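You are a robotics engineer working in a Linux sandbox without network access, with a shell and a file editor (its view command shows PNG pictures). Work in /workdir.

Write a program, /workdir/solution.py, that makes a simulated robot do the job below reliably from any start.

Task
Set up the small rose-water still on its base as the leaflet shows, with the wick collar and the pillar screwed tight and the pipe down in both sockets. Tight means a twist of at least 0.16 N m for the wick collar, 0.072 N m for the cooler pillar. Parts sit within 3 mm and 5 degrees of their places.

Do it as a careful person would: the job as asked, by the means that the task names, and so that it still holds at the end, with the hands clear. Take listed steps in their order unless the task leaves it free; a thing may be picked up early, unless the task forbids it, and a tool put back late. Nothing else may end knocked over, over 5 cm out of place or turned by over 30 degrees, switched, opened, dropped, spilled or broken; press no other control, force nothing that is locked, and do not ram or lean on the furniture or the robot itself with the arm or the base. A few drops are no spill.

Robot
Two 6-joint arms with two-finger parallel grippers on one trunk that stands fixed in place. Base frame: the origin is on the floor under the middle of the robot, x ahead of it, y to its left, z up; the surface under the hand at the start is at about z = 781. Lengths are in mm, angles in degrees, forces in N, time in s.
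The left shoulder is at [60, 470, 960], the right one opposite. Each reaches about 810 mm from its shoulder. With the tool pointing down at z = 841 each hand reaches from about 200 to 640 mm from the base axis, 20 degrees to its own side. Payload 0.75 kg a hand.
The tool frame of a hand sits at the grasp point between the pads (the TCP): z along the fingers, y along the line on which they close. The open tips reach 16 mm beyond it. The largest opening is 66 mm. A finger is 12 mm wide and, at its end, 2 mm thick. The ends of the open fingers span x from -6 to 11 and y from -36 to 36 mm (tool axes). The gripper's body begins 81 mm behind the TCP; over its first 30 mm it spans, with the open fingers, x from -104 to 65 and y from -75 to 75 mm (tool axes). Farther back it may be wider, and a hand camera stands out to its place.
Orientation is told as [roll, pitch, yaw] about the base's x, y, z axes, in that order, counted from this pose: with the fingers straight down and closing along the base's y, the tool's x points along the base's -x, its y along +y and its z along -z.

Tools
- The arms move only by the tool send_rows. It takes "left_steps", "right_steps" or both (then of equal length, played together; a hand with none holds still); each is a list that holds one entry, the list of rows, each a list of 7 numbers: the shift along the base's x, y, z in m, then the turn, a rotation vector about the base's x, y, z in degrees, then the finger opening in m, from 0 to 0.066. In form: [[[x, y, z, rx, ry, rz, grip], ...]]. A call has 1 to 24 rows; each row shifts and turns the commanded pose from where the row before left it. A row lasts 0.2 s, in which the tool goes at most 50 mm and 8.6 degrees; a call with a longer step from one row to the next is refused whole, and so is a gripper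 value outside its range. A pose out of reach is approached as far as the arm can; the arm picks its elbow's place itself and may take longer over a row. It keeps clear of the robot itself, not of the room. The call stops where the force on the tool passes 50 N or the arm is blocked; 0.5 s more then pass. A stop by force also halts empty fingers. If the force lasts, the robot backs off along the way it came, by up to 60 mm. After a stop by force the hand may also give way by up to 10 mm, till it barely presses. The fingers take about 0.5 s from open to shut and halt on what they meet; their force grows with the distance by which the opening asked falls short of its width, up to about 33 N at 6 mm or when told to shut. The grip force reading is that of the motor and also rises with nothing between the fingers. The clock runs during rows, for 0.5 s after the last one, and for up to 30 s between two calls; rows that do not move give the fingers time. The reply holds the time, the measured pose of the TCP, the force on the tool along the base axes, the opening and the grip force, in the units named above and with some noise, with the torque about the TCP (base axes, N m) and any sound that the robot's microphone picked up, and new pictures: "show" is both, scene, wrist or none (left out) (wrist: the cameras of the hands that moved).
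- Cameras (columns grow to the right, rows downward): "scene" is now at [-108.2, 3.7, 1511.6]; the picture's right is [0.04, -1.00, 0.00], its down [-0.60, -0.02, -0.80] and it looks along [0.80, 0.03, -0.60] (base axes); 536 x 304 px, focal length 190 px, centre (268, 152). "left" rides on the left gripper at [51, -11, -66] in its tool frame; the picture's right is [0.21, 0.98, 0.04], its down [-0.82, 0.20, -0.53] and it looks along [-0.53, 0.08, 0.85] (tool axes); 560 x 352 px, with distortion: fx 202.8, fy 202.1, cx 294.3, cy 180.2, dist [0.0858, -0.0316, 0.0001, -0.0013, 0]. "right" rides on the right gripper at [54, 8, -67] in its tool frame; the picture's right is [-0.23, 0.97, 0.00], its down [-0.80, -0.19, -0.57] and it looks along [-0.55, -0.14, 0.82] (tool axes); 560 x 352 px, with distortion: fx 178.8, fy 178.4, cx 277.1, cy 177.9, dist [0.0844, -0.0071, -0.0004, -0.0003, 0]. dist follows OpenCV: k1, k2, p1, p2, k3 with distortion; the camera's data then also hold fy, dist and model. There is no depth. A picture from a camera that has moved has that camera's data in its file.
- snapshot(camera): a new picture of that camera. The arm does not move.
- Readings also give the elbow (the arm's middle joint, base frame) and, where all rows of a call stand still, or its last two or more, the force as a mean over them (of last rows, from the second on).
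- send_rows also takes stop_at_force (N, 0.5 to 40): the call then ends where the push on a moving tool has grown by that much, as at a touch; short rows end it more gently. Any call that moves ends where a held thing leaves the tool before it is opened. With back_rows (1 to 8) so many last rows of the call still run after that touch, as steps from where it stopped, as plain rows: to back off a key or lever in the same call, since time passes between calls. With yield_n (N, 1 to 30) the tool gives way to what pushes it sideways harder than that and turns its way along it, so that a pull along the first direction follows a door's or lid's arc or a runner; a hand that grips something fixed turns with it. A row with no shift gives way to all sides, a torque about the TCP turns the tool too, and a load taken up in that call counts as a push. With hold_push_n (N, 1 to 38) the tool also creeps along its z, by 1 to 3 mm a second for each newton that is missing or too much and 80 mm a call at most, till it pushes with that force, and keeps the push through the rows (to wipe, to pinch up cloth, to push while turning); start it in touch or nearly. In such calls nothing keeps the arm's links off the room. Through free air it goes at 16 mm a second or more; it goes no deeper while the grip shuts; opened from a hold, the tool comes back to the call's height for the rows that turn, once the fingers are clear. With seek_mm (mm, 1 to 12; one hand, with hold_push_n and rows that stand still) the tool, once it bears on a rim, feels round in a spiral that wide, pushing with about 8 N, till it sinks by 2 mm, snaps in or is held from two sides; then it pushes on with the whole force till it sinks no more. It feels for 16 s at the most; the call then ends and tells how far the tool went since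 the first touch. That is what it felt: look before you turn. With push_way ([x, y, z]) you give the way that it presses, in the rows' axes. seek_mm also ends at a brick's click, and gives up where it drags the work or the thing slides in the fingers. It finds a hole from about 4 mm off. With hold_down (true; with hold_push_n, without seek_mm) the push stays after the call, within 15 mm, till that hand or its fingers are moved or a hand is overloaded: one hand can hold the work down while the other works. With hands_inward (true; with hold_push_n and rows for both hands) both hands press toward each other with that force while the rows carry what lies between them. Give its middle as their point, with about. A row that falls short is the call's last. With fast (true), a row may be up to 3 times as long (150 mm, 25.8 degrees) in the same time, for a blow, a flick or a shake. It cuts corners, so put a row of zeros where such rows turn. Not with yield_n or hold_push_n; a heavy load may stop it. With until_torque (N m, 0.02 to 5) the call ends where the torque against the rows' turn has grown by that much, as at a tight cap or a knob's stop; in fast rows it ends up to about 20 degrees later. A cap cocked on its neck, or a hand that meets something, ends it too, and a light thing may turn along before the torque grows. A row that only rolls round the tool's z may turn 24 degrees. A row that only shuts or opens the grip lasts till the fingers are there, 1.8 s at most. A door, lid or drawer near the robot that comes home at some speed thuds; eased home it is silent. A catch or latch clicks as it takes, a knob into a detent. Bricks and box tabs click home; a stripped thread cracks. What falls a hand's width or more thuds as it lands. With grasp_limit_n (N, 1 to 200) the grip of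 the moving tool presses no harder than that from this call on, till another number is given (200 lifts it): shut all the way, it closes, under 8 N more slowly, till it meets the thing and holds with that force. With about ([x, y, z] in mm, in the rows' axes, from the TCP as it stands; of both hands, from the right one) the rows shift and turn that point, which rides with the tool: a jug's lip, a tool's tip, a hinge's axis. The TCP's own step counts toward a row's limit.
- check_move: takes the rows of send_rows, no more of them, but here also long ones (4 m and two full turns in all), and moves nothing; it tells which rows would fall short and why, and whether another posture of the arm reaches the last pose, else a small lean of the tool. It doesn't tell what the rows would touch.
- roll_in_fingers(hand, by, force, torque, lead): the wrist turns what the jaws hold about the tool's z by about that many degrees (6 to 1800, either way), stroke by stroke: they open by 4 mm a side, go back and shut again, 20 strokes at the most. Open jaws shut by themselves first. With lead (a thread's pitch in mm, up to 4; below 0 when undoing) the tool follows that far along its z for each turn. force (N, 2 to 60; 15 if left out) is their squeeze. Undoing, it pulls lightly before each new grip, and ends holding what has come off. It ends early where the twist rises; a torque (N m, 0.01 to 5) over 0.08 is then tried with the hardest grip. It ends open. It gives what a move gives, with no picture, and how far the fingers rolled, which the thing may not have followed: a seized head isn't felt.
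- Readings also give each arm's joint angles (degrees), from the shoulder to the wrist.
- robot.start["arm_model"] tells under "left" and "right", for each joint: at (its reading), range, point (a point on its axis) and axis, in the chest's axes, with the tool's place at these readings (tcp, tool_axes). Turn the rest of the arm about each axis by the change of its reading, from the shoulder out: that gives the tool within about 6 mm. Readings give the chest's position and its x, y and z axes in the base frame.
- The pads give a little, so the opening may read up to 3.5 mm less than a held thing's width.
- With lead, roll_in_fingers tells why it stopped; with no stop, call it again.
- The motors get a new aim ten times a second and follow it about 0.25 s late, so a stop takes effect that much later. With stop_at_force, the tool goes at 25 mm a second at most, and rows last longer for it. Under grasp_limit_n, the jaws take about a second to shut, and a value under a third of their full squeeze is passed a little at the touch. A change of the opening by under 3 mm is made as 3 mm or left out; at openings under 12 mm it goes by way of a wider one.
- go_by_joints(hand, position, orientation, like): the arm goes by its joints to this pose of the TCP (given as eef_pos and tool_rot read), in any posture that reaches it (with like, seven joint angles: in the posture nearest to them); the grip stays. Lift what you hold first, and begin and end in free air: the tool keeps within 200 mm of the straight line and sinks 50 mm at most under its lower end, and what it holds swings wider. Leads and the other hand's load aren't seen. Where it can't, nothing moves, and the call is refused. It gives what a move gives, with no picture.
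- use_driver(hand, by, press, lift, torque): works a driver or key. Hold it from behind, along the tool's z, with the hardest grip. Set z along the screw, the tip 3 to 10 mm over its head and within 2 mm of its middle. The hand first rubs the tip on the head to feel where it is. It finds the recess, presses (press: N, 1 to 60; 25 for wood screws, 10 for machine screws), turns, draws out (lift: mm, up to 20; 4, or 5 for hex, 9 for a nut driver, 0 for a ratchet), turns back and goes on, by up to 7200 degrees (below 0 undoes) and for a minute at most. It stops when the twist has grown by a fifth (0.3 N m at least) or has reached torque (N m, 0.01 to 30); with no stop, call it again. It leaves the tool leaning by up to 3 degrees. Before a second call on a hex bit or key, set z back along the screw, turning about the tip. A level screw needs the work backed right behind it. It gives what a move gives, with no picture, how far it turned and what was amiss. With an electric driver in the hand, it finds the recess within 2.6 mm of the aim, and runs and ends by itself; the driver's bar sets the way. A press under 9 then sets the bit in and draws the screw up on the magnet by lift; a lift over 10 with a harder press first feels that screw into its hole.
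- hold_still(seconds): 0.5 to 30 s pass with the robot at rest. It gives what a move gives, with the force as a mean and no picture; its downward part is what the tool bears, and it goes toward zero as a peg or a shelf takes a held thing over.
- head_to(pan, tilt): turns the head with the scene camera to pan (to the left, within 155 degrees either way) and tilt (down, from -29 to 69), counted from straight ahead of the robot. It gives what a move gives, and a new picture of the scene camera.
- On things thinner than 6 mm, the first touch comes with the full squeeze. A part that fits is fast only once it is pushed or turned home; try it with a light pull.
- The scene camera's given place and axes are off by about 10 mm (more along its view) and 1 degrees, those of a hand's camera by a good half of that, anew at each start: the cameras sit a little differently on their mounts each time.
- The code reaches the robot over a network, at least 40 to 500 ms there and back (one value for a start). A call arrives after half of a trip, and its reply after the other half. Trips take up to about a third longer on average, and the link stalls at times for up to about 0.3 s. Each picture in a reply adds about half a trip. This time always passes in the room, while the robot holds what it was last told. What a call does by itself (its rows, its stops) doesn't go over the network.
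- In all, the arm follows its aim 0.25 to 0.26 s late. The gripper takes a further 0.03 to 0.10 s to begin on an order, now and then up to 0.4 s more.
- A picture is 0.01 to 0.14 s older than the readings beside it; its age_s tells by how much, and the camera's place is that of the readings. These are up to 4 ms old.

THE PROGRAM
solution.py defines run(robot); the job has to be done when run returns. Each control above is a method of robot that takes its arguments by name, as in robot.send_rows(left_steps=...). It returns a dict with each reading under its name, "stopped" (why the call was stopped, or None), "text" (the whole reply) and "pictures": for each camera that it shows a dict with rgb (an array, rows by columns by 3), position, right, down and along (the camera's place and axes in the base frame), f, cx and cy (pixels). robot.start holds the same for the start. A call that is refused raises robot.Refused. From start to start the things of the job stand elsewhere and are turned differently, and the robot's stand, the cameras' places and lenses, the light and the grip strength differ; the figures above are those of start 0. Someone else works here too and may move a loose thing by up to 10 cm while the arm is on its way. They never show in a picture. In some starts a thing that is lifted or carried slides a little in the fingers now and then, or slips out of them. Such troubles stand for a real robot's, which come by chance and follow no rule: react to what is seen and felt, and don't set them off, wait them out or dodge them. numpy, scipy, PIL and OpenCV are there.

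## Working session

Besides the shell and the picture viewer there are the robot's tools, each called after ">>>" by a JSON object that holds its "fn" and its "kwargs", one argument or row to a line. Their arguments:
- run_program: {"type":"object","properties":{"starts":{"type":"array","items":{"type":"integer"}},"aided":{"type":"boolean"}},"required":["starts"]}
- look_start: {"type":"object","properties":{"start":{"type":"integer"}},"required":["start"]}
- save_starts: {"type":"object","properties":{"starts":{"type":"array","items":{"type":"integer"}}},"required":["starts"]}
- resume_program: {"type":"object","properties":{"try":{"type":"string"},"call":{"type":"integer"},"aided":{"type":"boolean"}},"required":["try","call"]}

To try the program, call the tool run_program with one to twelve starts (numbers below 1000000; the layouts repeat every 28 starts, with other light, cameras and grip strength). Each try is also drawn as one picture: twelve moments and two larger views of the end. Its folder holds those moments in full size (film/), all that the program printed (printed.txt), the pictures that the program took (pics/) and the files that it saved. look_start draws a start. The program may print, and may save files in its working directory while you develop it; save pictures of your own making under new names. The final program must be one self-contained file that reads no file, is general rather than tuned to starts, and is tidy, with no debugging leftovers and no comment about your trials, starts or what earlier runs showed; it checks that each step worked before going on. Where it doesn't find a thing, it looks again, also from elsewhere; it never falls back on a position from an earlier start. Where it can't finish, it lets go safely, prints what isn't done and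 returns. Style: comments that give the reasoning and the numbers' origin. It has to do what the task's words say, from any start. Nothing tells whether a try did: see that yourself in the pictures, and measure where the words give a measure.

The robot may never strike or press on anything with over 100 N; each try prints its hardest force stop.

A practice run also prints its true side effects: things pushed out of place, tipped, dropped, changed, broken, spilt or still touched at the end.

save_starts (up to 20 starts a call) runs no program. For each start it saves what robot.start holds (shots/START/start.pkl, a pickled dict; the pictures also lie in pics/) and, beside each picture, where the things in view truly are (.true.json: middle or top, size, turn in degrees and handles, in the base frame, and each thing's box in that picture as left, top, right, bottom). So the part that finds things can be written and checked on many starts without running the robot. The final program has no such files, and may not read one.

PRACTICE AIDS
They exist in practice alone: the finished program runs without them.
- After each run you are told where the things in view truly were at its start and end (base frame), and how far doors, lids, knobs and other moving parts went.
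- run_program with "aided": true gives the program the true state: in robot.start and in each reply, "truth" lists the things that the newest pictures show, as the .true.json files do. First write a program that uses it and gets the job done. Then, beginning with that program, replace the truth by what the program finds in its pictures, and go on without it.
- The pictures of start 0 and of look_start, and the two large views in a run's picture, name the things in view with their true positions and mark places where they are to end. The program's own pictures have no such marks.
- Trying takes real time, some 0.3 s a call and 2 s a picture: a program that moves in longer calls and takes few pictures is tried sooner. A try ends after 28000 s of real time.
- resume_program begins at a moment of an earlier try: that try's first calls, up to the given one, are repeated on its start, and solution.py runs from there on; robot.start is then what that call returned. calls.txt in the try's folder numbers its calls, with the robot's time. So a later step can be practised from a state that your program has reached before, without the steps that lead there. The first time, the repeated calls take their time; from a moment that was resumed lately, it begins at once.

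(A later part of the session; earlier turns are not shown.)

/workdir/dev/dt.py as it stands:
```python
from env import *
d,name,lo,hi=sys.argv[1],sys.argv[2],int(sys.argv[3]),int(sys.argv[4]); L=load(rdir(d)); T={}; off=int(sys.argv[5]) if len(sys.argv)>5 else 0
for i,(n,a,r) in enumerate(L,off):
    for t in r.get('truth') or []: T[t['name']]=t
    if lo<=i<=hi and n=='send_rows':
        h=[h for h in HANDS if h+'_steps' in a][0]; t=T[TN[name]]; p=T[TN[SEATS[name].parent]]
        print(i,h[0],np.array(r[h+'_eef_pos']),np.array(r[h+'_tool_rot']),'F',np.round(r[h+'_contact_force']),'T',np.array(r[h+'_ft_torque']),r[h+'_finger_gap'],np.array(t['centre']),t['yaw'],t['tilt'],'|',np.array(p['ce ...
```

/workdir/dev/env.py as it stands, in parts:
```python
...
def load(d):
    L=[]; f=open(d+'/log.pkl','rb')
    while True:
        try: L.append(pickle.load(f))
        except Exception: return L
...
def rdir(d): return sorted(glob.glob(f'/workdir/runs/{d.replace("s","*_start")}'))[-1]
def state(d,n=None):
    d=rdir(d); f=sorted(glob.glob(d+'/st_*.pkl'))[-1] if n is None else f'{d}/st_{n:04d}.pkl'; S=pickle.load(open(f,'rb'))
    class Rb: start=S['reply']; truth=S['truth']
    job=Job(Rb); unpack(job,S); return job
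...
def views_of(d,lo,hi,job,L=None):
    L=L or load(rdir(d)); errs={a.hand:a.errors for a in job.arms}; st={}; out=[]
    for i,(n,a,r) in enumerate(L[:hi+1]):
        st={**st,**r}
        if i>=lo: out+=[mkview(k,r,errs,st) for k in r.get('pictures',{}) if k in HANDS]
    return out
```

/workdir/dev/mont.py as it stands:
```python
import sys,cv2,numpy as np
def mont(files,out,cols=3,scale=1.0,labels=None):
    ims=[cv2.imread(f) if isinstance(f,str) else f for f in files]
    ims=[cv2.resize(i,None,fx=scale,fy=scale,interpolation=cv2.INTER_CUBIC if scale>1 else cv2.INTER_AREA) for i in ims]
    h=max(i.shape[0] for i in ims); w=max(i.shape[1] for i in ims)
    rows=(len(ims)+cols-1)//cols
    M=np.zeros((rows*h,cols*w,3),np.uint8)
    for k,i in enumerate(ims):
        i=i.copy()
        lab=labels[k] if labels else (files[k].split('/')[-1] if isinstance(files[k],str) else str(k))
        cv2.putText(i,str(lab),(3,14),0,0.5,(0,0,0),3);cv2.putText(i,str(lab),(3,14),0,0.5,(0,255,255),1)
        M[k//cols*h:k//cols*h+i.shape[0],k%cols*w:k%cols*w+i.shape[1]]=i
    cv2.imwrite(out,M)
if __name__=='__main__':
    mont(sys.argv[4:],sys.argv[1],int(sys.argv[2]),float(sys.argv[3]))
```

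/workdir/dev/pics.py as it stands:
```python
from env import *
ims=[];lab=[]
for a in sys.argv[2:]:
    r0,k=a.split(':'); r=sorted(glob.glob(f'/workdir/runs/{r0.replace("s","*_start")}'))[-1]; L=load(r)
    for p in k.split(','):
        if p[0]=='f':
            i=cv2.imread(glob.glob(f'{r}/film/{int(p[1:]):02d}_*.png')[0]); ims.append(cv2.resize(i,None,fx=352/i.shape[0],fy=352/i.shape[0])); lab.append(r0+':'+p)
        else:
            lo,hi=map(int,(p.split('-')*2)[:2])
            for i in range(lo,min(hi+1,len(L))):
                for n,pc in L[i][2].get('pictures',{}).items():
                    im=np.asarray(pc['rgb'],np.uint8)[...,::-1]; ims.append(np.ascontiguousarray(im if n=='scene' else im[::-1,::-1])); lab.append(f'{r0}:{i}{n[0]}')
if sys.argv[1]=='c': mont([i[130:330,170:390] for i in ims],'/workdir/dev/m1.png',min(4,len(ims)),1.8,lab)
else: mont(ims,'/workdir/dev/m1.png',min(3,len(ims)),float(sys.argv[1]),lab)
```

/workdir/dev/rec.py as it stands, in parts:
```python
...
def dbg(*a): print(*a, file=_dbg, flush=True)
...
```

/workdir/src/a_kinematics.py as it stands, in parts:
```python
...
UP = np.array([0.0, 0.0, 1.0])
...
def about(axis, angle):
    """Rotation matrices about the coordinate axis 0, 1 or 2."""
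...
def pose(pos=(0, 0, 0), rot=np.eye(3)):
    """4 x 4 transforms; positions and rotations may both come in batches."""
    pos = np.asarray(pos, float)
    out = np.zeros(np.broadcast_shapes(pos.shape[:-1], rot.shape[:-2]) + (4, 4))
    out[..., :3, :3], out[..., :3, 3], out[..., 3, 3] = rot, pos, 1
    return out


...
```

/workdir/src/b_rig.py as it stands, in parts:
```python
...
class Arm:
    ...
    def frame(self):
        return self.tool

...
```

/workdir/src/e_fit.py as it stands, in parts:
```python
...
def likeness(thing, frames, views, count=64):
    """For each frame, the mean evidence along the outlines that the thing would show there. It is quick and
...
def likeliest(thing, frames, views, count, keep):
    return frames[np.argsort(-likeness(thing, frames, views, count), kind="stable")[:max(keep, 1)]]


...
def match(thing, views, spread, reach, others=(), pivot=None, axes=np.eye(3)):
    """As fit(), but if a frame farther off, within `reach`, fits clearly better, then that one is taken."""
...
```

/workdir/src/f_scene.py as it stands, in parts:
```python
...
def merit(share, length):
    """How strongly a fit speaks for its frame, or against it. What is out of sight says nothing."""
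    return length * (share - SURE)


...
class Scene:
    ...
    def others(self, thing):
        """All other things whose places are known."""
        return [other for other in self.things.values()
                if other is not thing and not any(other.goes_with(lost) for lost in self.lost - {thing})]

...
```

```bash
cd /workdir; python3 dev/res.py 045 | cut -c1-200; python3 dev/summ.py 045 48 49 30 60 | cut -c1-420
```

```text
045_start30  burner[  97.2 -138.5   -6. ] y59 t90 collar dist-seat 324.0 yaw 8 tilt 0/90 ring[303.  -77.6   2.1] y-134 t0 pot[310.2  61.2 -57.3] y-37 t0 basket[ 427.7 -118.3  -95.4] y-156 t0 head[ 461
045_start42  pillar 1540 stalled×7 T0.11 collar 1200 stalled×3 T0.34 pipe[-1.3 -0.8 -0.7] y-1 t3 | fails 0
045_start45  pillar 1600 stalled×3 T0.23 collar 1380 stalled×2 T0.51 head[1.6 2.3 0.6] y31 t0 | fails 2
045_start48  collar 957 stalled×3 T0.44 burner[-406.8 -513.3 -786. ] y126 t129 ring[-327.  -113.2    2.2] y21 t0 pot[-368.4   40.6  -56.9] y110 t0 basket[-167.3  -83.1  -95. ] y-160 t0 head[-249.7   7
045_start49  pillar 1680 stalled×3 T0.13 collar 1420 stalled×4 T0.37 head[-1.6  2.   0.3] y21 t0 pipe[-271.6  -60.8 -102.7] y-26 t31 | fails 6
045_start53  pillar 1295 stalled×2 T0.17 collar 1100 stalled×2 T0.44 pipe[-1.  -3.  -0.5] y0 t2 | fails 0
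045_start60  pillar 1580 stalled×3 T0.17 collar 1130 stalled×3 T0.32 funnel[ 1.4  2.2 -1.3] y-36 t0 pipe[493.6 100.8  75.9] y-53 t2 | fails 7
045_start72  pillar 1640 stalled×3 T0.30 collar 1174 stalled×3 T0.49 pot[-1.8  2.  -0.2] y128 t0 basket[-2.8  2.   0.9] y167 t0 head[-1.8  3.   0.8] y-26 t0 | fails 4
045_start74  pillar 1740 stalled×3 T0.42 collar 1100 stalled×2 T0.73 funnel[-328.9  162.7  -79.7] y95 t62 drum[-365.1  -19.3 -114.4] y168 t0 pipe[-361.2  -92.8 -191.2] y168 t0 | fails 10
045_start80  pillar 1486 stalled×2 T0.15 collar 1340 stalled×6 T0.36 pipe[-1.8 -1.8 -0.6] y-1 t2 | fails 6
045_start30 end@388 828.0 
  [draw_nearer base@14] base [-23. -22. 0. -0. -0. -13.] 77.0 23.0 17.3 left; base [-26. -24. 0. 0. -0. -11.] 22.0; 
  [seat burner@75] approach [ 1.4 0.7 1.5 -0.3 -0.4 0.2] [0.6, -0.6, 4.4]; SOUND 89 thud; FAIL burner the burner has slipped out of the fingers 89; 
  [seat burner@137] check burner 0.41 634 [-0.2 0.2 -0.1 0. 0.2 -0.1]; FAIL burner the fingers have missed the burner 160; 
  [seat burner@188] check burner 0.39 595 [ 0.9 1.7 -0.7 1.2 -1.9 1. ]; check burner 0.35 636 [ 0.8 -0.3 0. -0.7 -1.2 0.3]; FAIL burner the fingers have missed the burner 199; 
  [recover burner@199] review burner 0.5 2561 [ 8.7 -0.9 -0.3 1. -0.3 -0.2]; review head 0.27 1456 [-0.6 1.2 0.5 0.1 -0.1 -0. ]; 
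  [seat burner@260] FAIL burner the fingers have missed the burner 269; 
  [seat burner@318] FAIL burner the fingers have missed the burner 327; 
  [seat burner@376] FAIL burner the fingers have missed the burner 385; 
  [end@388] FINAL burner [ 97.2 -138.5 -6. ] yaw 59 tilt 90; FINAL collar dist-seat 324.0 yaw 8 tilt 0/90; FINAL ring [303. -77.6 2.1] yaw -134 tilt 0; FINAL pot [310.2 61.2 -57.3] yaw -37 tilt 0; FINAL basket [ 427.7 -118.3 -95.4] yaw -156 tilt 0; FINAL head [ 461.8 36.1 -131.2] yaw 79 tilt 0; FINAL pillar [-361.4 -2.2 -15.5] yaw -17 tilt 0; FINAL bottle [-338.8 -90.7 8.6] yaw -8 tilt 0; FINAL funnel [ 166.8 -185.8 
045_start48 end@880 1665.4 
  [draw_nearer base@14] base [-23. -22. 0. -0. -0. -13.] 56.0 0.0 14.3 left; base [-21. -22. 0. -0. -0. -9.] 9.0; 
  [seat burner@75] 2 descents; 
  [seat collar@126] inhand collar 0.72 321 [ 0.8 0.1 7.2 0.1 -0.8 2.3]; 
  [tighten collar@201] strokes 919:0.51 938:0.17 957:0.44 sq30 n39; 
  [seat burner@306] FAIL burner the burner cannot be brought over its seat 425; 
  [seat burner@450] SOUND 553 thud, thud, thud; FAIL burner the burner has slipped out of the fingers 553; 
  [seat burner@601] check burner 0.31 613 [ 0.7 0.3 0.4 0. -0. 0. ]; gone? collar 0.09 285; FAIL burner the collar seems to have moved 603; 
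  [recover burner@603] review collar 0.18 1265 [-1.5 1.5 -0.9 -0.1 0.6 -0. ]; 
  [seat collar@650] FAIL collar no hand can bring the collar to its place 650; 
  [seat collar@696] FAIL collar no hand can bring the collar to its place 696; 
  [seat collar@742] FAIL collar no hand can bring the collar to its place 742; 
  [seat collar@788] FAIL collar no hand can bring the collar to its place 788; 
  [seat collar@834] FAIL collar no hand can bring the collar to its place 834; 
  [seat collar@880] FAIL collar no hand can bring the collar to its place 880; 
  [end@880] FINAL burner [-406.8 -513.3 -786. ] yaw 126 tilt 129; FINAL ring [-327. -113.2 2.2] yaw 21 tilt 0; FINAL pot [-368.4 40.6 -56.9] yaw 110 tilt 0; FINAL basket [-167.3 -83.1 -95. ] yaw -160 tilt 0; FINAL head [-249.7 74.6 -130.6] yaw 113 tilt 0; FINAL pillar [321.8 1.4 -16.3] yaw 141 tilt 0; FINAL bottle [308.2 -81.4 7.7] yaw -35 tilt 0; FINAL funnel [184. -75.6 -65.1] yaw 1 tilt 0; FINAL drum [ 192.9 9.2 -
045_start49 end@1041 1694.9 
  [tighten collar@121] strokes 1380:0.46 1400:0.15 1420:0.37 sq42 n61; 
  [tighten pillar@535] strokes 1640:0.09 1660:0.18 1680:0.13 sq30 n84; 
  [seat bottle@735] 2 descents; 
  [seat drum@843] 14 descents; 
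  [seat pipe@925] inhand pipe 0.06 211 [ 0. 0. -0.1 -0.1 0. -0. ]; inhand pipe 0.38 142 [ 10. 2.2 -31. -7.8 25.1 -6.4]; check pipe 0.18 493 [ 1.7 10.1 2. 1.6 8. -2.8]; FAIL pipe the pipe is not where it was 943; 
  [seat pipe@969] inhand pipe 0.01 153 [ 0.1 -0. -0. 0. 0.6 0. ]; inhand pipe 0.01 153 [ 0.1 -0. -0. 0. 0.6 0. ]; check pipe 0.11 527 [ 0.2 -1.3 0. -0.1 0.9 0.4]; FAIL pipe the pipe is not where it was 973; 
  [recover pipe@973] inhand pipe 0.03 142 [ 0.1 -0. -0.1 0. 0.6 -0. ]; inhand pipe 0.03 142 [ 0.1 -0. -0.1 0. 0.6 -0. ]; 
  [seat pipe@999] inhand pipe 0.41 153 [ 4.5 0.7 4. -0.2 -1.1 -1.4]; check pipe 0.07 545 [ 0.1 -0.4 0.3 -0.7 -0.4 -0.1]; FAIL pipe the pipe is not where it was 1003; 
  [recover pipe@1003] inhand pipe 0.14 155 [ 0.1 0. 0.6 0.1 -0.6 0. ]; inhand pipe 0.14 155 [ 0.1 0. 0.6 0.1 -0.6 0. ]; check pipe 0.12 421 [ 0.8 -0.9 0.5 -0.9 -0.3 -0.1]; FAIL pipe the pipe is not where it was 1010; 
  [recover pipe@1010] inhand pipe 0.11 150 [-0. 0.1 0.1 -0.2 -0.8 0.1]; inhand pipe 0.11 150 [-0. 0.1 0.1 -0.2 -0.8 0.1]; inhand pipe 0.22 150 [-0. 0.1 0.7 0. -1.2 0.3]; inhand pipe 0.22 150 [-0. 0.1 0.7 0. -1.2 0.3]; check pipe 0.12 429 [ 0.6 0.3 0.1 -0.3 -0.4 0.6]; FAIL pipe the pipe is not where it was 1018; 
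  [recover pipe@1018] inhand pipe 0.2 150 [-0.2 0.1 0.5 -0. -1.2 0.3]; inhand pipe 0.2 150 [-0.2 0.1 0.5 -0. -1.2 0.3]; inhand pipe 0.01 152 [-0.1 -0. -0.1 -0.1 -0.5 -0. ]; inhand pipe 0.01 152 [-0.1 -0. -0.1 -0.1 -0.5 -0. ]; check pipe 0.12 491 [-0.5 0.5 1. -0.1 -0.7 -0.4]; FAIL pipe the pipe is not where it was 1025; inhand pipe 0.0 147 [-0.3 0. 0.1 -0.1 -1. 0. ]; inhand pipe 0.0 147 [-0.3 0. 0.1 -0.1 -1. 0. ]; inh
  [end@1041] FINAL pipe [-271.6 -60.8 -102.7] yaw -26 tilt 31;
045_start60 end@1221 1954.3 
  [tighten collar@115] strokes 1090:0.17 1110:0.38 1130:0.32 sq38 n47; 
  [tighten pillar@503] strokes 1540:0.12 1560:0.17 1580:0.23 sq26 n79; 
  [seat bottle@686] 2 descents; 
  [seat drum@784] approach [ 1.6 -0.1 2.7 0.2 -0.2 -0.2] [2.7, -2.5, 10.7]; 22 descents; 
  [seat pipe@899] inhand pipe 0.29 347 [ 0.7 0.4 0.3 -0.3 0. 0.1]; inhand pipe 0.29 347 [ 0.7 0.4 0.3 -0.3 0. 0.1]; inhand pipe 0.39 258 [ 5.5 -0.1 -8.4 2.3 1.1 1.4]; SOUND 981 thud; FAIL pipe something was heard to fall 981; 12 descents; 
  [recover pipe@981] review pipe 0.15 2178 [-1. 0.6 2.3 0.6 -0.7 0.5]; 
  [seat pipe@1029] route 0.62 [4. 1.9]; check pipe 0.36 509 [ 1.4 1.2 0.4 -0.1 -0.1 1.4]; check pipe 0.41 526 [11.7 3. 8.1 -3.1 -1.3 3. ]; inhand pipe 0.29 273 [-6.7 0.4 -1.8 1.2 -5.4 -2.9]; inhand pipe 0.45 228 [-25. 2.3 -10.3 -4.6 -28.1 -0.1]; route 0.45 [1.5 4. ]; FAIL pipe the pipe has slipped out of the fingers 1042; 
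  [recover pipe@1042] SOUND 1045 thud; 
  [seat pipe@1090] approach [ 0.9 1.6 2.1 0.4 -0.3 0.1] [1.5, 3.9, 5.0]; route 0.0 [-3.2 4. ]; FAIL pipe the right arm has no free way 1103; 
  [recover pipe@1103] route 0.0 [-2.3 4. ]; FAIL pipe the right arm has no free way 1105; 
  [recover pipe@1105] 8 descents; 
  [seat pipe@1179] FAIL touch 2.1227162900101804; approach [1.4 0.2 1.8 0.5 0.3 0.2] [-13.4, -0.5, 5.5]; FAIL pipe a pose was out of reach 1213; 
  [recover pipe@1213] FAIL pipe no hand can bring the pipe to its place 1219; 
  [end@1221] FINAL funnel [ 1.4 2.2 -1.3] yaw -36 tilt 0; FINAL pipe [493.6 100.8 75.9] yaw -53 tilt 2;
```

```bash
cd /workdir && cat > dev/seg.sh <<'EOF'
#!/bin/bash
# seg.sh 045s48 lo hi [exclude-regex]
d=$(ls -d /workdir/runs/${1/s/*_start} | tail -1)
awk -v lo=$2 -v hi=$3 '/^== /{c=$(NF-2); p=(c>=lo && c<=hi)} p' $d/dbg.txt | grep -v "found?\|review\|  meet${4:+\\|$4}" | tr -s ' ' | cut -c1-150
EOF
chmod +x dev/seg.sh; dev/seg.sh 045s48 306 450 'check burner\|approach' | head -70
```

```text
== seat burner call 306 t 548.9
burner 34.4 [('left', 48, 102), ('right', 28, 55)]
 inhand burner 0.69 195 [ 0.9 0.5 -1. -0. 1.7 -0.8]
 grip 27.5 28.1 32.6
 inhand burner 0.57 527 [-0.1 -0.3 -0.2 0.3 -0.9 -0.3]
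burner 77.6 [('right', 28, 54), ('left', 49, 125), ('right', 28, 55)]
 inhand burner 0.47 530 [ 0.4 0.2 -0.6 -0.1 0.3 0.3]
 grip 47.7 49.1 33.1
 inhand burner 0.48 362 [ 0.2 0.2 -0. 0.3 -0.1 -0.3]
 inhand burner 0.48 362 [ 0.3 -0.1 0.1 -0. 1.2 -0.1]
 grip 27.7 28.1 32.6
 inhand burner 0.6 537 [-0.3 -0.1 0.8 0.1 -1.3 -0.1]
burner 77.9 [('right', 28, 54), ('left', 49, 125), ('right', 28, 55)]
 inhand burner 0.55 531 [-0.4 0.6 -0.2 -0.1 0.2 0.3]
 grip 47.5 49.1 32.9
 inhand burner 0.81 178 [-0. -0.2 0. 0. 0.8 0. ]
 inhand burner 0.85 181 [-0.1 0.2 0.3 0.1 -0.2 0.2]
 grip 27.3 28.1 33.4
 inhand burner 0.63 532 [-0.5 -0.1 0.7 0. -1.5 -0.2]
burner 79.0 [('right', 27, 53), ('left', 49, 125), ('right', 28, 55)]
 inhand burner 0.64 537 [ 0.1 -0.1 0.2 0.1 -0.3 -0.3]
 grip 47.7 49.1 33.0
 inhand burner 0.97 175 [-0.9 -0. -0.1 -0.2 2.8 -0.3]
 inhand burner 0.88 174 [ 0.1 -0.1 0.7 0. -0.8 -0. ]
 grip 28.2 28.1 33.2
 inhand burner 0.53 536 [-0.4 0.3 0.4 -0. -0.8 0.1]
FAIL burner the burner cannot be brought over its seat 425
== recover burner call 425 t 788.5
 inhand burner 0.53 536 [-0. -0. -0. 0.1 -0. -0.1]
== seat burner call 450 t 830.8
burner 66.8 [('right', 28, 54), ('left', 49, 125), ('right', 28, 55)]
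 inhand burner 0.56 538 [ 0. 0.2 0.4 -0.2 -0.6 0.3]
 grip 47.7 49.1 33.0
 inhand burner 0.85 185 [ 0. -0. -0.1 0. 0.8 -0. ]
 inhand burner 0.82 182 [-0. 0.1 0.8 -0.1 -1.6 -0.2]
 grip 27.3 28.1 33.0
 inhand burner 0.6 529 [-0. 0.2 0.7 -0. -0.8 -0. ]
burner 67.0 [('right', 27, 54), ('left', 49, 125), ('right', 28, 55)]
 inhand burner 0.54 521 [-0.6 0.1 0.1 -0.2 -0.9 0.1]
 grip 47.5 49.1 32.8
 inhand burner 0.84 179 [-0.3 -0.1 -0.2 -0. -0.3 -0. ]
 inhand burner 0.88 181 [ 0.1 -0.1 -0.4 0.1 0.9 0.2]
 grip 28.2 28.1 33.1
 inhand burner 0.5 553 [-0.2 -0. 0.7 0.1 -1.1 -0.1]
burner 80.6 [('right', 28, 54), ('left', 49, 125), ('right', 28, 55)]
 inhand burner 0.49 528 [-0.3 0.1 0. 0.1 -0.3 -0. ]
 grip 47.5 49.1 33.1
 inhand burner 0.88 178 [-0.8 0.3 0.4 0. 0.9 -0. ]
 inhand burner 0.83 182 [-0.2 0.3 -0.1 0.1 -0.4 0.1]
 grip 28.2 28.1 33.1
 inhand burner 0.62 530 [-0.9 0.3 0.8 -0.1 -1.9 0.2]
burner 65.8 [('right', 28, 53), ('left', 49, 125), ('right', 28, 55)]
SOUND 553 thud, thud, thud
FAIL burner the burner has slipped out of the fingers 553
```

```bash
cd /workdir && dev/seg.sh 045s30 75 270 | head -60; grep "found? burner" runs/045_start30/dbg.txt | head -12; cd dev; python3 pics.py 1.0 045s30:138-160,194-199
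```

```text
== seat burner call 75 t 178.6
burner 13.0 [('right', 28, 55)]
 check burner 0.6 621 [ 0.7 -0.2 0.6 0. -0. -0. ]
 check burner 0.51 617 [ 0.1 -0.2 0.3 0.1 -0. -0. ]
 approach [ 1.4 0.7 1.5 -0.3 -0.4 0.2] [0.6, -0.6, 4.4]
 grip 18.3 28.2 33.2
 inhand burner 0.59 459 [-1.2 -0.6 -0.3 0.4 -1.9 -0.4]
burner 38.0 [('right', 18, 53), ('left', 49, 50)]
SOUND 89 thud
FAIL burner the burner has slipped out of the fingers 89
== recover burner call 89 t 212.2
== seat burner call 137 t 300.7
burner 32.1 [('right', 49, 90), ('left', 28, 30)]
 check burner 0.49 402 [ 0.4 -0.7 0.2 0.5 -0.3 1.4]
 check burner 0.6 399 [-0.3 0.1 0.4 0.3 -0.2 -0.2]
 approach [ 0.6 -0.4 -0.4 -0.3 -0.1 0.1] [0.9, 0.6, 4.3]
 grip 48.0 49.4 32.9
 inhand burner 0.65 216 [-0.1 0.3 0.2 0. 1. 0.7]
 inhand burner 0.67 216 [ 0. -0.2 0.1 -0. 0.8 -0.2]
 check burner 0.45 590 [ 1.5 0.1 -0.1 -0.3 -0.1 0.2]
 check burner 0.41 634 [-0.2 0.2 -0.1 0. 0.2 -0.1]
 approach [ 0.9 0.1 0.9 -0. -0.7 0.4] [-3.9, 2.3, 2.1]
 grip 0.0 28.2 26.0
FAIL burner the fingers have missed the burner 160
== recover burner call 160 t 356.6
 inhand burner 0.5 225 [ 0.2 0. -0. -0. 0.7 -0.7]
== seat burner call 188 t 413.1
burner 28.0 [('right', 48, 93), ('left', 28, 30)]
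 inhand burner 0.65 213 [ 0.7 1.4 -1. -2.8 -1.8 0.7]
 check burner 0.39 595 [ 0.9 1.7 -0.7 1.2 -1.9 1. ]
 check burner 0.35 636 [ 0.8 -0.3 0. -0.7 -1.2 0.3]
 approach [-0.2 0. 0.6 -0.2 -0.4 -0.1] [-10.1, 19.7, -3.0]
 grip 0.0 28.2 25.8
FAIL burner the fingers have missed the burner 199
== recover burner call 199 t 448.1
 inhand burner 0.47 228 [-0.8 0.3 0.5 0. -0.7 0.7]
 inhand burner 0.42 219 [-0.1 0.2 0.2 0. 0.7 0.4]
 above 8 [1.6 7. ] 0.1 [0.2, 1.7, 2.2]
 above 5 [0.7 3.3] 0.1 [1.4, 2.4, 2.3]
 TRUE 209 burner [ 91.7 -147.3 7. ] yaw 58 tilt 94 base 545,44,-75
 down [ 0.5 11.2] [-3.2, -3.5, 1.9]
 down [1.3 6.5] [-5.9, -10.5, 2.7]
 down [1.8 5.5] [1.0, 3.7, 1.8]
 down [1.6 4.5] [-2.6, -4.6, 0.9]
 down [1.1 1.1] [-1.2, -3.4, 0.7]
 down [1.1 1.1] [-8.6, -14.9, 2.0]
== seat burner call 260 t 566.0
burner 10.8 [('left', 28, 55)]
 check burner 0.51 456 [ 1. -0.3 -0.3 -0.6 0.2 -0.4]
 check burner 0.58 499 [-0.2 0. -0.2 0.3 -0.1 -0. ]
 approach [-0.5 -0.1 -0.9 -0. -0.3 0.2] [-8.0, 9.7, 3.6]
 grip 0.0 28.2 25.6
FAIL burner the fingers have missed the burner 269
== recover burner call 269 t 597.7
   found? burner [ 612. -309.  822.] 0.0 [0.36] 0.6 False
   found? burner [ 535. -328.  824.] 0.0 [0.17] 0.37 True
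   found? burner [815. 348. 794.] 0.0 [0.16] 0.32 False
   found? burner [401. 267. 821.] 0.0 [0.13] 0.37 True
   found? burner [812.  20. 801.] 0.0 [0.13] 0.28 False
   found? burner [529. 120. 815.] 0.0 [0.13] 0.33 False
   found? burner [821. -57. 799.] 0.0 [0.12] 0.28 False
   found? burner [ 584. -314.  828.] 91.0 [0.33] 0.57 False
```

View /workdir/dev/m1.png

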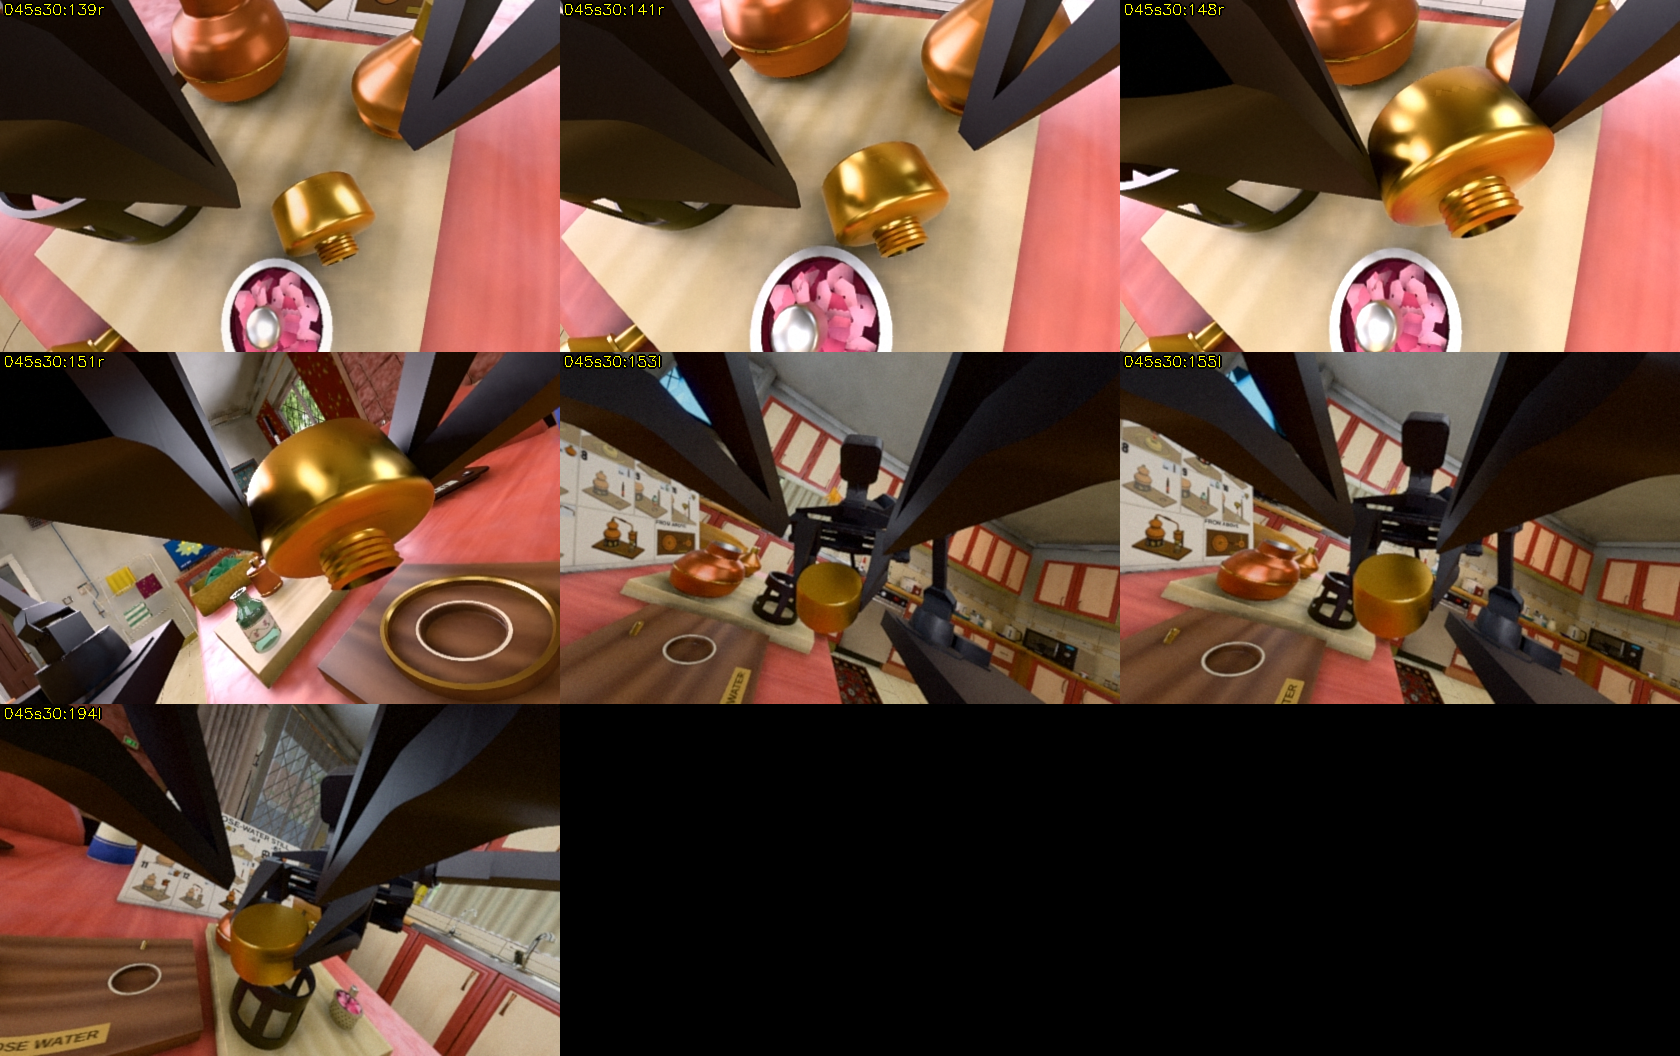

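```bash
cd /workdir && cat src/e_fit.py
```

```text
# ======================================================================================
# Fitting shapes to the edges in pictures
# ======================================================================================

class Thing:
    def __init__(self, name, frame, scale=1.0):
        self.name, self.shape, self.scale = name, SHAPES[name], scale
        self.carrier, self.local = None, frame

    @property
    def frame(self):
        return self.carrier.frame @ self.local if self.carrier else self.local

    @frame.setter
    def frame(self, frame):
        self.local = inverse(self.carrier.frame) @ frame if self.carrier else frame

    def ride_on(self, carrier):
        """From now on this thing goes where the carrier goes."""
        frame, self.carrier = self.frame, carrier
        self.frame = frame

    def goes_with(self, other):
        return self is other or bool(self.carrier and self.carrier.goes_with(other))

    @property
    def root(self):
        """The lowest thing of the stack that this one is part of."""
        return self.carrier.root if isinstance(self.carrier, Thing) else self

    def at(self, points):
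        frame = self.frame
        return (self.scale * np.asarray(points, float)) @ frame[:3, :3].T + frame[:3, 3]

    @property
    def middle(self):
        return self.at(self.shape.middle)


def edge_code(pixels, normals):
    """Place and direction of edge points in one vector; 15 degrees weigh as much as a pixel and a half."""
    return np.c_[pixels, 3 * (normals[:, 0] ** 2 - normals[:, 1] ** 2), 6 * normals[:, 0] * normals[:, 1]]


def picture_edges(rgb):
    """Ridges of the colour gradient, to a fraction of a pixel: places, normals and strengths."""
    smooth = cv2.GaussianBlur(rgb.astype(np.float32), None, 0.6)
    gx, gy = (cv2.Scharr(smooth, -1, *order, scale=1 / 32) for order in ((1, 0), (0, 1)))
    xx, xy, yy = ((a * b).mean(2) for a, b in ((gx, gx), (gx, gy), (gy, gy)))
    strength = np.sqrt((xx + yy) / 2 + np.hypot((xx - yy) / 2, xy))
    rows, columns = np.nonzero(strength > 3)
    angle = np.arctan2(2 * xy, xx - yy)[rows, columns] / 2
    normals, pixels = np.c_[np.cos(angle), np.sin(angle)], np.c_[columns, rows]
    before, here, after = (ndimage.map_coordinates(strength.T, (pixels + k * normals).T, order=1) for k in (-1, 0, 1))
    ridge = (here > before) & (here >= after)
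    offset = (after - before)[ridge] / (4 * here - 2 * before - 2 * after)[ridge]
    return pixels[ridge] + offset[:, None] * normals[ridge], normals[ridge], here[ridge]


DIRECTIONS = 12


def edge_evidence(rgb):
    """For each direction and pixel, how much nearer an edge of that direction is than chance has it there."""
    pixels, normals, strength = picture_edges(rgb)
    columns, rows = np.clip(np.rint(pixels), 0, np.array(rgb.shape[1::-1]) - 1).astype(int).T
    evidence = np.zeros((DIRECTIONS,) + rgb.shape[:2], np.float32)
    for k, layer in enumerate(evidence):
        off = wrap(2 * (heading(normals) - k * 180 / DIRECTIONS)) / 2
        layer[rows, columns] = np.minimum(strength / 10, 1) * np.exp(-(off / 20) ** 4)
        layer[:] = cv2.GaussianBlur(cv2.dilate(layer, np.ones((3, 3))), None, 0.6)
        layer -= cv2.blur(layer, (21, 21))
    return (100 * evidence).astype(np.int8)


def visible_outline(thing, view, others=()):
    """The edge points in sight of a thing and of what rides on it (in its own frame), their normals in the
    picture, and their lengths in pixels."""
    ends = []
    for member in (member for member in (thing, *others) if member.goes_with(thing)):
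        local, step = member.shape.outline(transform(inverse(member.frame), view.eye[None])[0] / member.scale)
        pairs = member.at(np.stack([local - step / 2, local + step / 2], 1))[view.sees(member.at(local))]
        for other in (thing, *others):
            ways = other.middle - view.eye, member.middle - view.eye
            if np.radians(angle_between(*ways)) < 1.3 * (other.shape.radius / norm(ways[0])
                                                         + member.shape.radius / norm(ways[1])):
                pairs = pairs[~hidden(view.eye, pairs.mean(1), other.at(other.shape.triangles))]
        ends.append(pairs)
    ends = np.vstack(ends)
    along = view.pixels(ends[:, 1]) - view.pixels(ends[:, 0])
    return (transform(inverse(thing.frame), ends.mean(1)) / thing.scale, unit(along)[:, ::-1] * [1, -1],
            np.minimum(norm(along), 3))


def fit(thing, views, spread, others=(), pivot=None, axes=np.eye(3), tolerance=3.0):
    """Draw the thing's outline onto the nearest edges of the pictures. `spread` is how far its shift (3),
    its turn about the pivot (3) and its size (in percent) may be off. Returns the share of the outline that
    the pictures bear out, and the outline's length in pixels."""
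    pivot = thing.shape.middle if pivot is None else pivot
    axes = block_diag(axes, axes, 1)
    stiffness = axes * np.maximum(spread, 1e-3) ** -2.0 @ axes.T
    total, matched, length = np.zeros(7), 0, 0
    for step in range(12):
        if step % 6 == 0:
            outlines = [(view, *visible_outline(thing, view, others)) for view in views]
        width = max(0.6, tolerance * 0.75 ** step)
        normal, pull, matched, length = stiffness, -stiffness @ total, 0, 0
        for view, local, across, weight in outlines:
            points = thing.at(local)
            pixels = view.pixels(points)
            tree, strength = view.edges
            distance, index = tree.query(edge_code(pixels, across))
            slope = ((view.pixels(points + 0.1 * np.eye(3)[:, None]) - pixels) * across).sum(-1).T / 0.1
            lever = points - thing.at(pivot)
            slope = np.c_[slope, np.radians(np.cross(lever, slope)), (lever * slope).sum(1) / 100]
            trust = weight * np.minimum(strength[index] / 10, 1) / (1 + (distance / width / 1.5) ** 2) ** 2
            # Neighbouring pixels share their errors, so about ten count as one measurement.
            weighted = slope.T * trust / (10 * width ** 2)
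            normal = normal + weighted @ slope
            pull = pull + weighted @ ((tree.data[index, :2] - pixels) * across).sum(1)
            matched += weight @ ((distance < 1.6) * np.minimum(strength[index] / 6, 1))
            length += weight.sum()
        change = np.linalg.solve(normal, pull)
        total += change
        place, rot = thing.at(pivot) + change[:3], turn(change[3:6]) @ thing.frame[:3, :3]
        thing.scale *= 1 + change[6] / 100
        thing.frame = pose(place - rot @ pivot * thing.scale, rot)
    return matched / max(length, 1), length


def edge_support(view, pairs):
    """The evidence for short edges, given by their two ends in the camera's frame, and which of them are in sight."""
    pixels = view.lens(pairs)
    rows, columns = cells_of(view.free, pixels[..., 0, :])
    across = np.rint((heading(pixels[..., 1, :] - pixels[..., 0, :]) + 90) * DIRECTIONS / 180).astype(int)
    free = view.free[rows, columns]
    return view.evidence[across % DIRECTIONS, rows, columns] * free / np.float32(100), free


def likeness(thing, frames, views, count=64):
    """For each frame, the mean evidence along the outlines that the thing would show there. It is quick and
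    coarse: 0.25 to 0.5 for the true frame, and mostly under 0.15 for a chance likeness."""
    total, seen = np.zeros(len(frames)), np.zeros(len(frames))
    rots = frames[:, :3, :3]
    middles = frames[:, :3, 3] + rots @ thing.shape.middle * thing.scale
    for view in views:
        some = np.nonzero(view.sees(middles) | (norm(middles - view.eye) < 150 + thing.shape.radius))[0]
        if not len(some):
            continue
        eye = np.einsum("nij,ni->nj", rots[some], view.eye - middles[some])
        cells = np.rint(np.c_[5 * unit(eye), np.log2(np.clip(norm(eye), 100, 300))]).astype(int)
        _, first, kind = np.unique(cells @ 12 ** np.arange(4), return_index=True, return_inverse=True)
        local = np.array([thing.shape.sketch(*cell)[:count].reshape(-1, 3).T for cell in cells[first]])[kind]
        placed = (inverse(view.frame)[:3] @ frames[some]).astype(np.float32)
        points = placed[..., :3] * np.float32(thing.scale) @ local + placed[..., 3:]
        evidence, free = edge_support(view, np.swapaxes(points, 1, 2).reshape(-1, count, 2, 3))
        weight = 300 / np.maximum(norm(eye), 150)       # near views tell more
        total[some] += weight * evidence.mean(1)
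        seen[some] += weight * free.mean(1)
    return total / (seen + 0.25 * len(views) ** 0.5)    # a glimpse does not count in full


def likeliest(thing, frames, views, count, keep):
    return frames[np.argsort(-likeness(thing, frames, views, count), kind="stable")[:max(keep, 1)]]


def shake(thing, views, reach, pivot=None, axes=np.eye(3), tries=400):
    """Put the thing at the likeliest of many random frames within a reach of shifts (3) and turns (3)."""
    pivot = thing.shape.middle if pivot is None else pivot
    for share, count in ((1, tries), (0.3, 150)):
        steps = RANDOM.uniform(-share, share, (count, 6)) * reach * (np.arange(count) > 0)[:, None]
        place = thing.at(pivot)
        frames = pose(place + steps[:, :3] @ axes.T, turn(steps[:, 3:] @ axes.T)) @ pose(-place) @ thing.frame
        thing.frame = likeliest(thing, frames, views, 64, 1)[0]


def match(thing, views, spread, reach, others=(), pivot=None, axes=np.eye(3)):
    """As fit(), but if a frame farther off, within `reach`, fits clearly better, then that one is taken."""
    first = thing.frame
    near, near_frame = fit(thing, views, [*spread, 0], others, pivot, axes), thing.frame
    thing.frame = first
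    shake(thing, views, reach, pivot, axes, 400 + 2400 // len(views))
    if norm(thing.at(thing.shape.edge) - transform(near_frame, thing.scale * thing.shape.edge)).max() > 1.5:
        far = fit(thing, views, [*spread, 0], others, pivot, axes)
        if far[0] > near[0] + 0.04 + 25 / max(far[1], 1):      # a short outline matches by chance more easily
            return far
    thing.frame = near_frame
    return near
```

```bash
cd /workdir/dev
cat > t9.py <<'EOF'
from env import *
d='045s30'; L=load(rdir(d))
for st,lo,hi in ((137,90,137),(137,139,139),(137,141,141),(260,215,260),(260,261,263),(260,264,266)):
    job=state(d,st); sc=job.scene; t=sc.things['burner']; V=views_of(d,lo,hi,job,L)
    if not V: continue
    f0=t.frame; hs=np.arange(4,30,1.)
    fl=f0@pose(2*hs[:,None]*UP,about(0,180)); o=[]
    for F in (f0[None],fl):
        t.frame=likeliest(t,F,V,64,1)[0]; s,l=match(t,V,[2,2,2,4,4,0],[5,5,5,8,8,8],sc.others(t)); o.append((round(s,2),round(l),round(merit(s,l)),likeness(t,t.frame[None],V).round(2)[0]))
    print(lo,len(V),np.array(o).tolist())
EOF
python3 t9.py
```

```text
90 22 [[0.56, 1447.0, 339.0, 0.33], [0.55, 1896.0, 411.0, 0.28]]
139 1 [[0.53, 399.0, 81.0, 0.29], [0.58, 541.0, 137.0, 0.32]]
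141 1 [[0.61, 390.0, 109.0, 0.36], [0.59, 585.0, 154.0, 0.29]]
215 20 [[0.5, 2599.0, 446.0, 0.33], [0.61, 2692.0, 766.0, 0.36]]
261 1 [[0.53, 455.0, 90.0, 0.24], [0.72, 360.0, 139.0, 0.42]]
264 1 [[0.58, 500.0, 123.0, 0.28], [0.7, 380.0, 140.0, 0.41]]
```

```bash
cd /workdir && dev/seg.sh 045s49 925 969 | head -40; cd dev; python3 dt.py 045s49 pipe 925 945 | cut -c1-170; python3 pics.py 1.0 045s49:926-943
```

```text
== seat pipe call 925 t 1377.1
pipe 37.8 [('left', 18, 75), ('right', 18, 51)]
 check pipe 0.65 480 [0.8 0.3 0.3 0. 0. 0.2]
 check pipe 0.65 497 [-0.3 -0.4 0.3 0. 0. -0. ]
 approach [-0.2 0.2 -0.5 -0.1 0.7 0.2] [2.1, -11.8, -6.2]
 grip 17.6 18.1 33.3
 inhand pipe 0.7 209 [ 0.8 0.3 -0.8 -0.6 0.4 -0.2]
 inhand pipe 0.06 211 [ 0. 0. -0.1 -0.1 0. -0. ]
 inhand pipe 0.38 142 [ 10. 2.2 -31. -7.8 25.1 -6.4]
 check pipe 0.18 493 [ 1.7 10.1 2. 1.6 8. -2.8]
FAIL pipe the pipe is not where it was 943
== recover pipe call 943 t 1423.6
 inhand pipe 0.41 142 [ 0.3 -0. 0. -0. -0.1 -0.2]
== seat pipe call 969 t 1467.7
pipe 30.5 [('left', 18, 91), ('right', 18, 32)]
 inhand pipe 0.01 153 [ 0.1 -0. -0. 0. 0.6 0. ]
 inhand pipe 0.01 153 [ 0.1 -0. -0. 0. 0.6 0. ]
 check pipe 0.11 527 [ 0.2 -1.3 0. -0.1 0.9 0.4]
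FAIL pipe the pipe is not where it was 973
926 r [ 358.4 -472.2 1133.1] [  0.  -17.1   0.3] F [8. 1. 6.] T [0.07 0.25 0.05] 65.9 [317. 198. 827.] 98.0 0 | [479. -87. 797.] 0
927 l [366.3 275.7 996.5] [ -30.3   31.2 -151.1] F [-7.  8. -2.] T [-0.25 -0.08 -0.06] 39.4 [317. 198. 827.] 98.0 0 | [479. -87. 797.] 0
928 l [271.5 133.5 876.3] [-74.4 -13.6 133. ] F [-2. 10.  4.] T [ 0.17 -0.14  0.11] 39.4 [317. 198. 827.] 98.0 0 | [479. -87. 797.] 0
930 l [291.9 148.8 871.3] [-73.6 -13.1 133. ] F [  2. -13.  -6.] T [ 0.15 -0.02  0.24] 32.4 [317. 198. 827.] 98.0 0 | [479. -87. 797.] 0
932 l [301.3 155.6 866. ] [-73.5 -13.  132.8] F [ 2. -8. -2.] T [ 0.12 -0.02  0.15] 32.4 [317. 198. 827.] 98.0 0 | [479. -87. 797.] 0
933 l [306.6 163.3 861.3] [-73.6 -13.6 132.9] F [  2. -11.  -6.] T [ 0.18 -0.04  0.24] 32.4 [317. 198. 827.] 98.0 0 | [479. -87. 797.] 0
934 l [310.6 165.6 861.1] [-73.6 -13.5 133. ] F [  3. -12.  -7.] T [ 0.19 -0.07  0.22] 32.4 [317. 198. 827.] 98.0 0 | [479. -87. 797.] 0
935 l [312.1 168.3 859.6] [-73.6 -13.7 133. ] F [  2. -12.  -6.] T [ 0.14 -0.05  0.21] 32.4 [317. 198. 827.] 98.0 0 | [479. -87. 797.] 0
936 l [312.5 168.6 859.7] [-73.6 -13.6 133.1] F [ 1. -6. -0.] T [ 0.07 -0.01  0.1 ] 17.6 [317. 198. 827.] 98.0 0 | [479. -87. 797.] 0
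937 l [313.  168.1 897.3] [-72.8 -13.4 132.8] F [ 2. -8. -7.] T [-0.26  0.15 -0.12] 17.6 [318. 197. 864.] 98.0 1 | [479. -87. 797.] 0
939 l [245.7 172.3 897.4] [ -39.9  -21.4 -146.3] F [-6. 10.  0.] T [ 0.29 -0.06 -0.24] 17.9 [252. 178. 864.] 162.0 37 | [479. -87. 797.] 0
940 l [371.3  80.7 993.5] [-84.6 -31.7 -47.2] F [-10.   7.   1.] T [ 0.03  0.01 -0.3 ] 17.9 [357.  78. 971.] -130.0 18 | [479. -87. 797.] 0
942 r [ 346.4   35.9 1038.4] [-49.9 -20.6  95.6] F [-0.  2.  5.] T [-0.19  0.08 -0.21] 37.8 [357.  78. 971.] -130.0 18 | [479. -87. 797.] 0
944 r [ 359.  -472.2 1132.3] [  0.  -17.6   0. ] F [8. 0. 6.] T [-0.05 -0.23 -0.02] 37.8 [357.  78. 971.] -130.0 18 | [479. -87. 797.] 0
```

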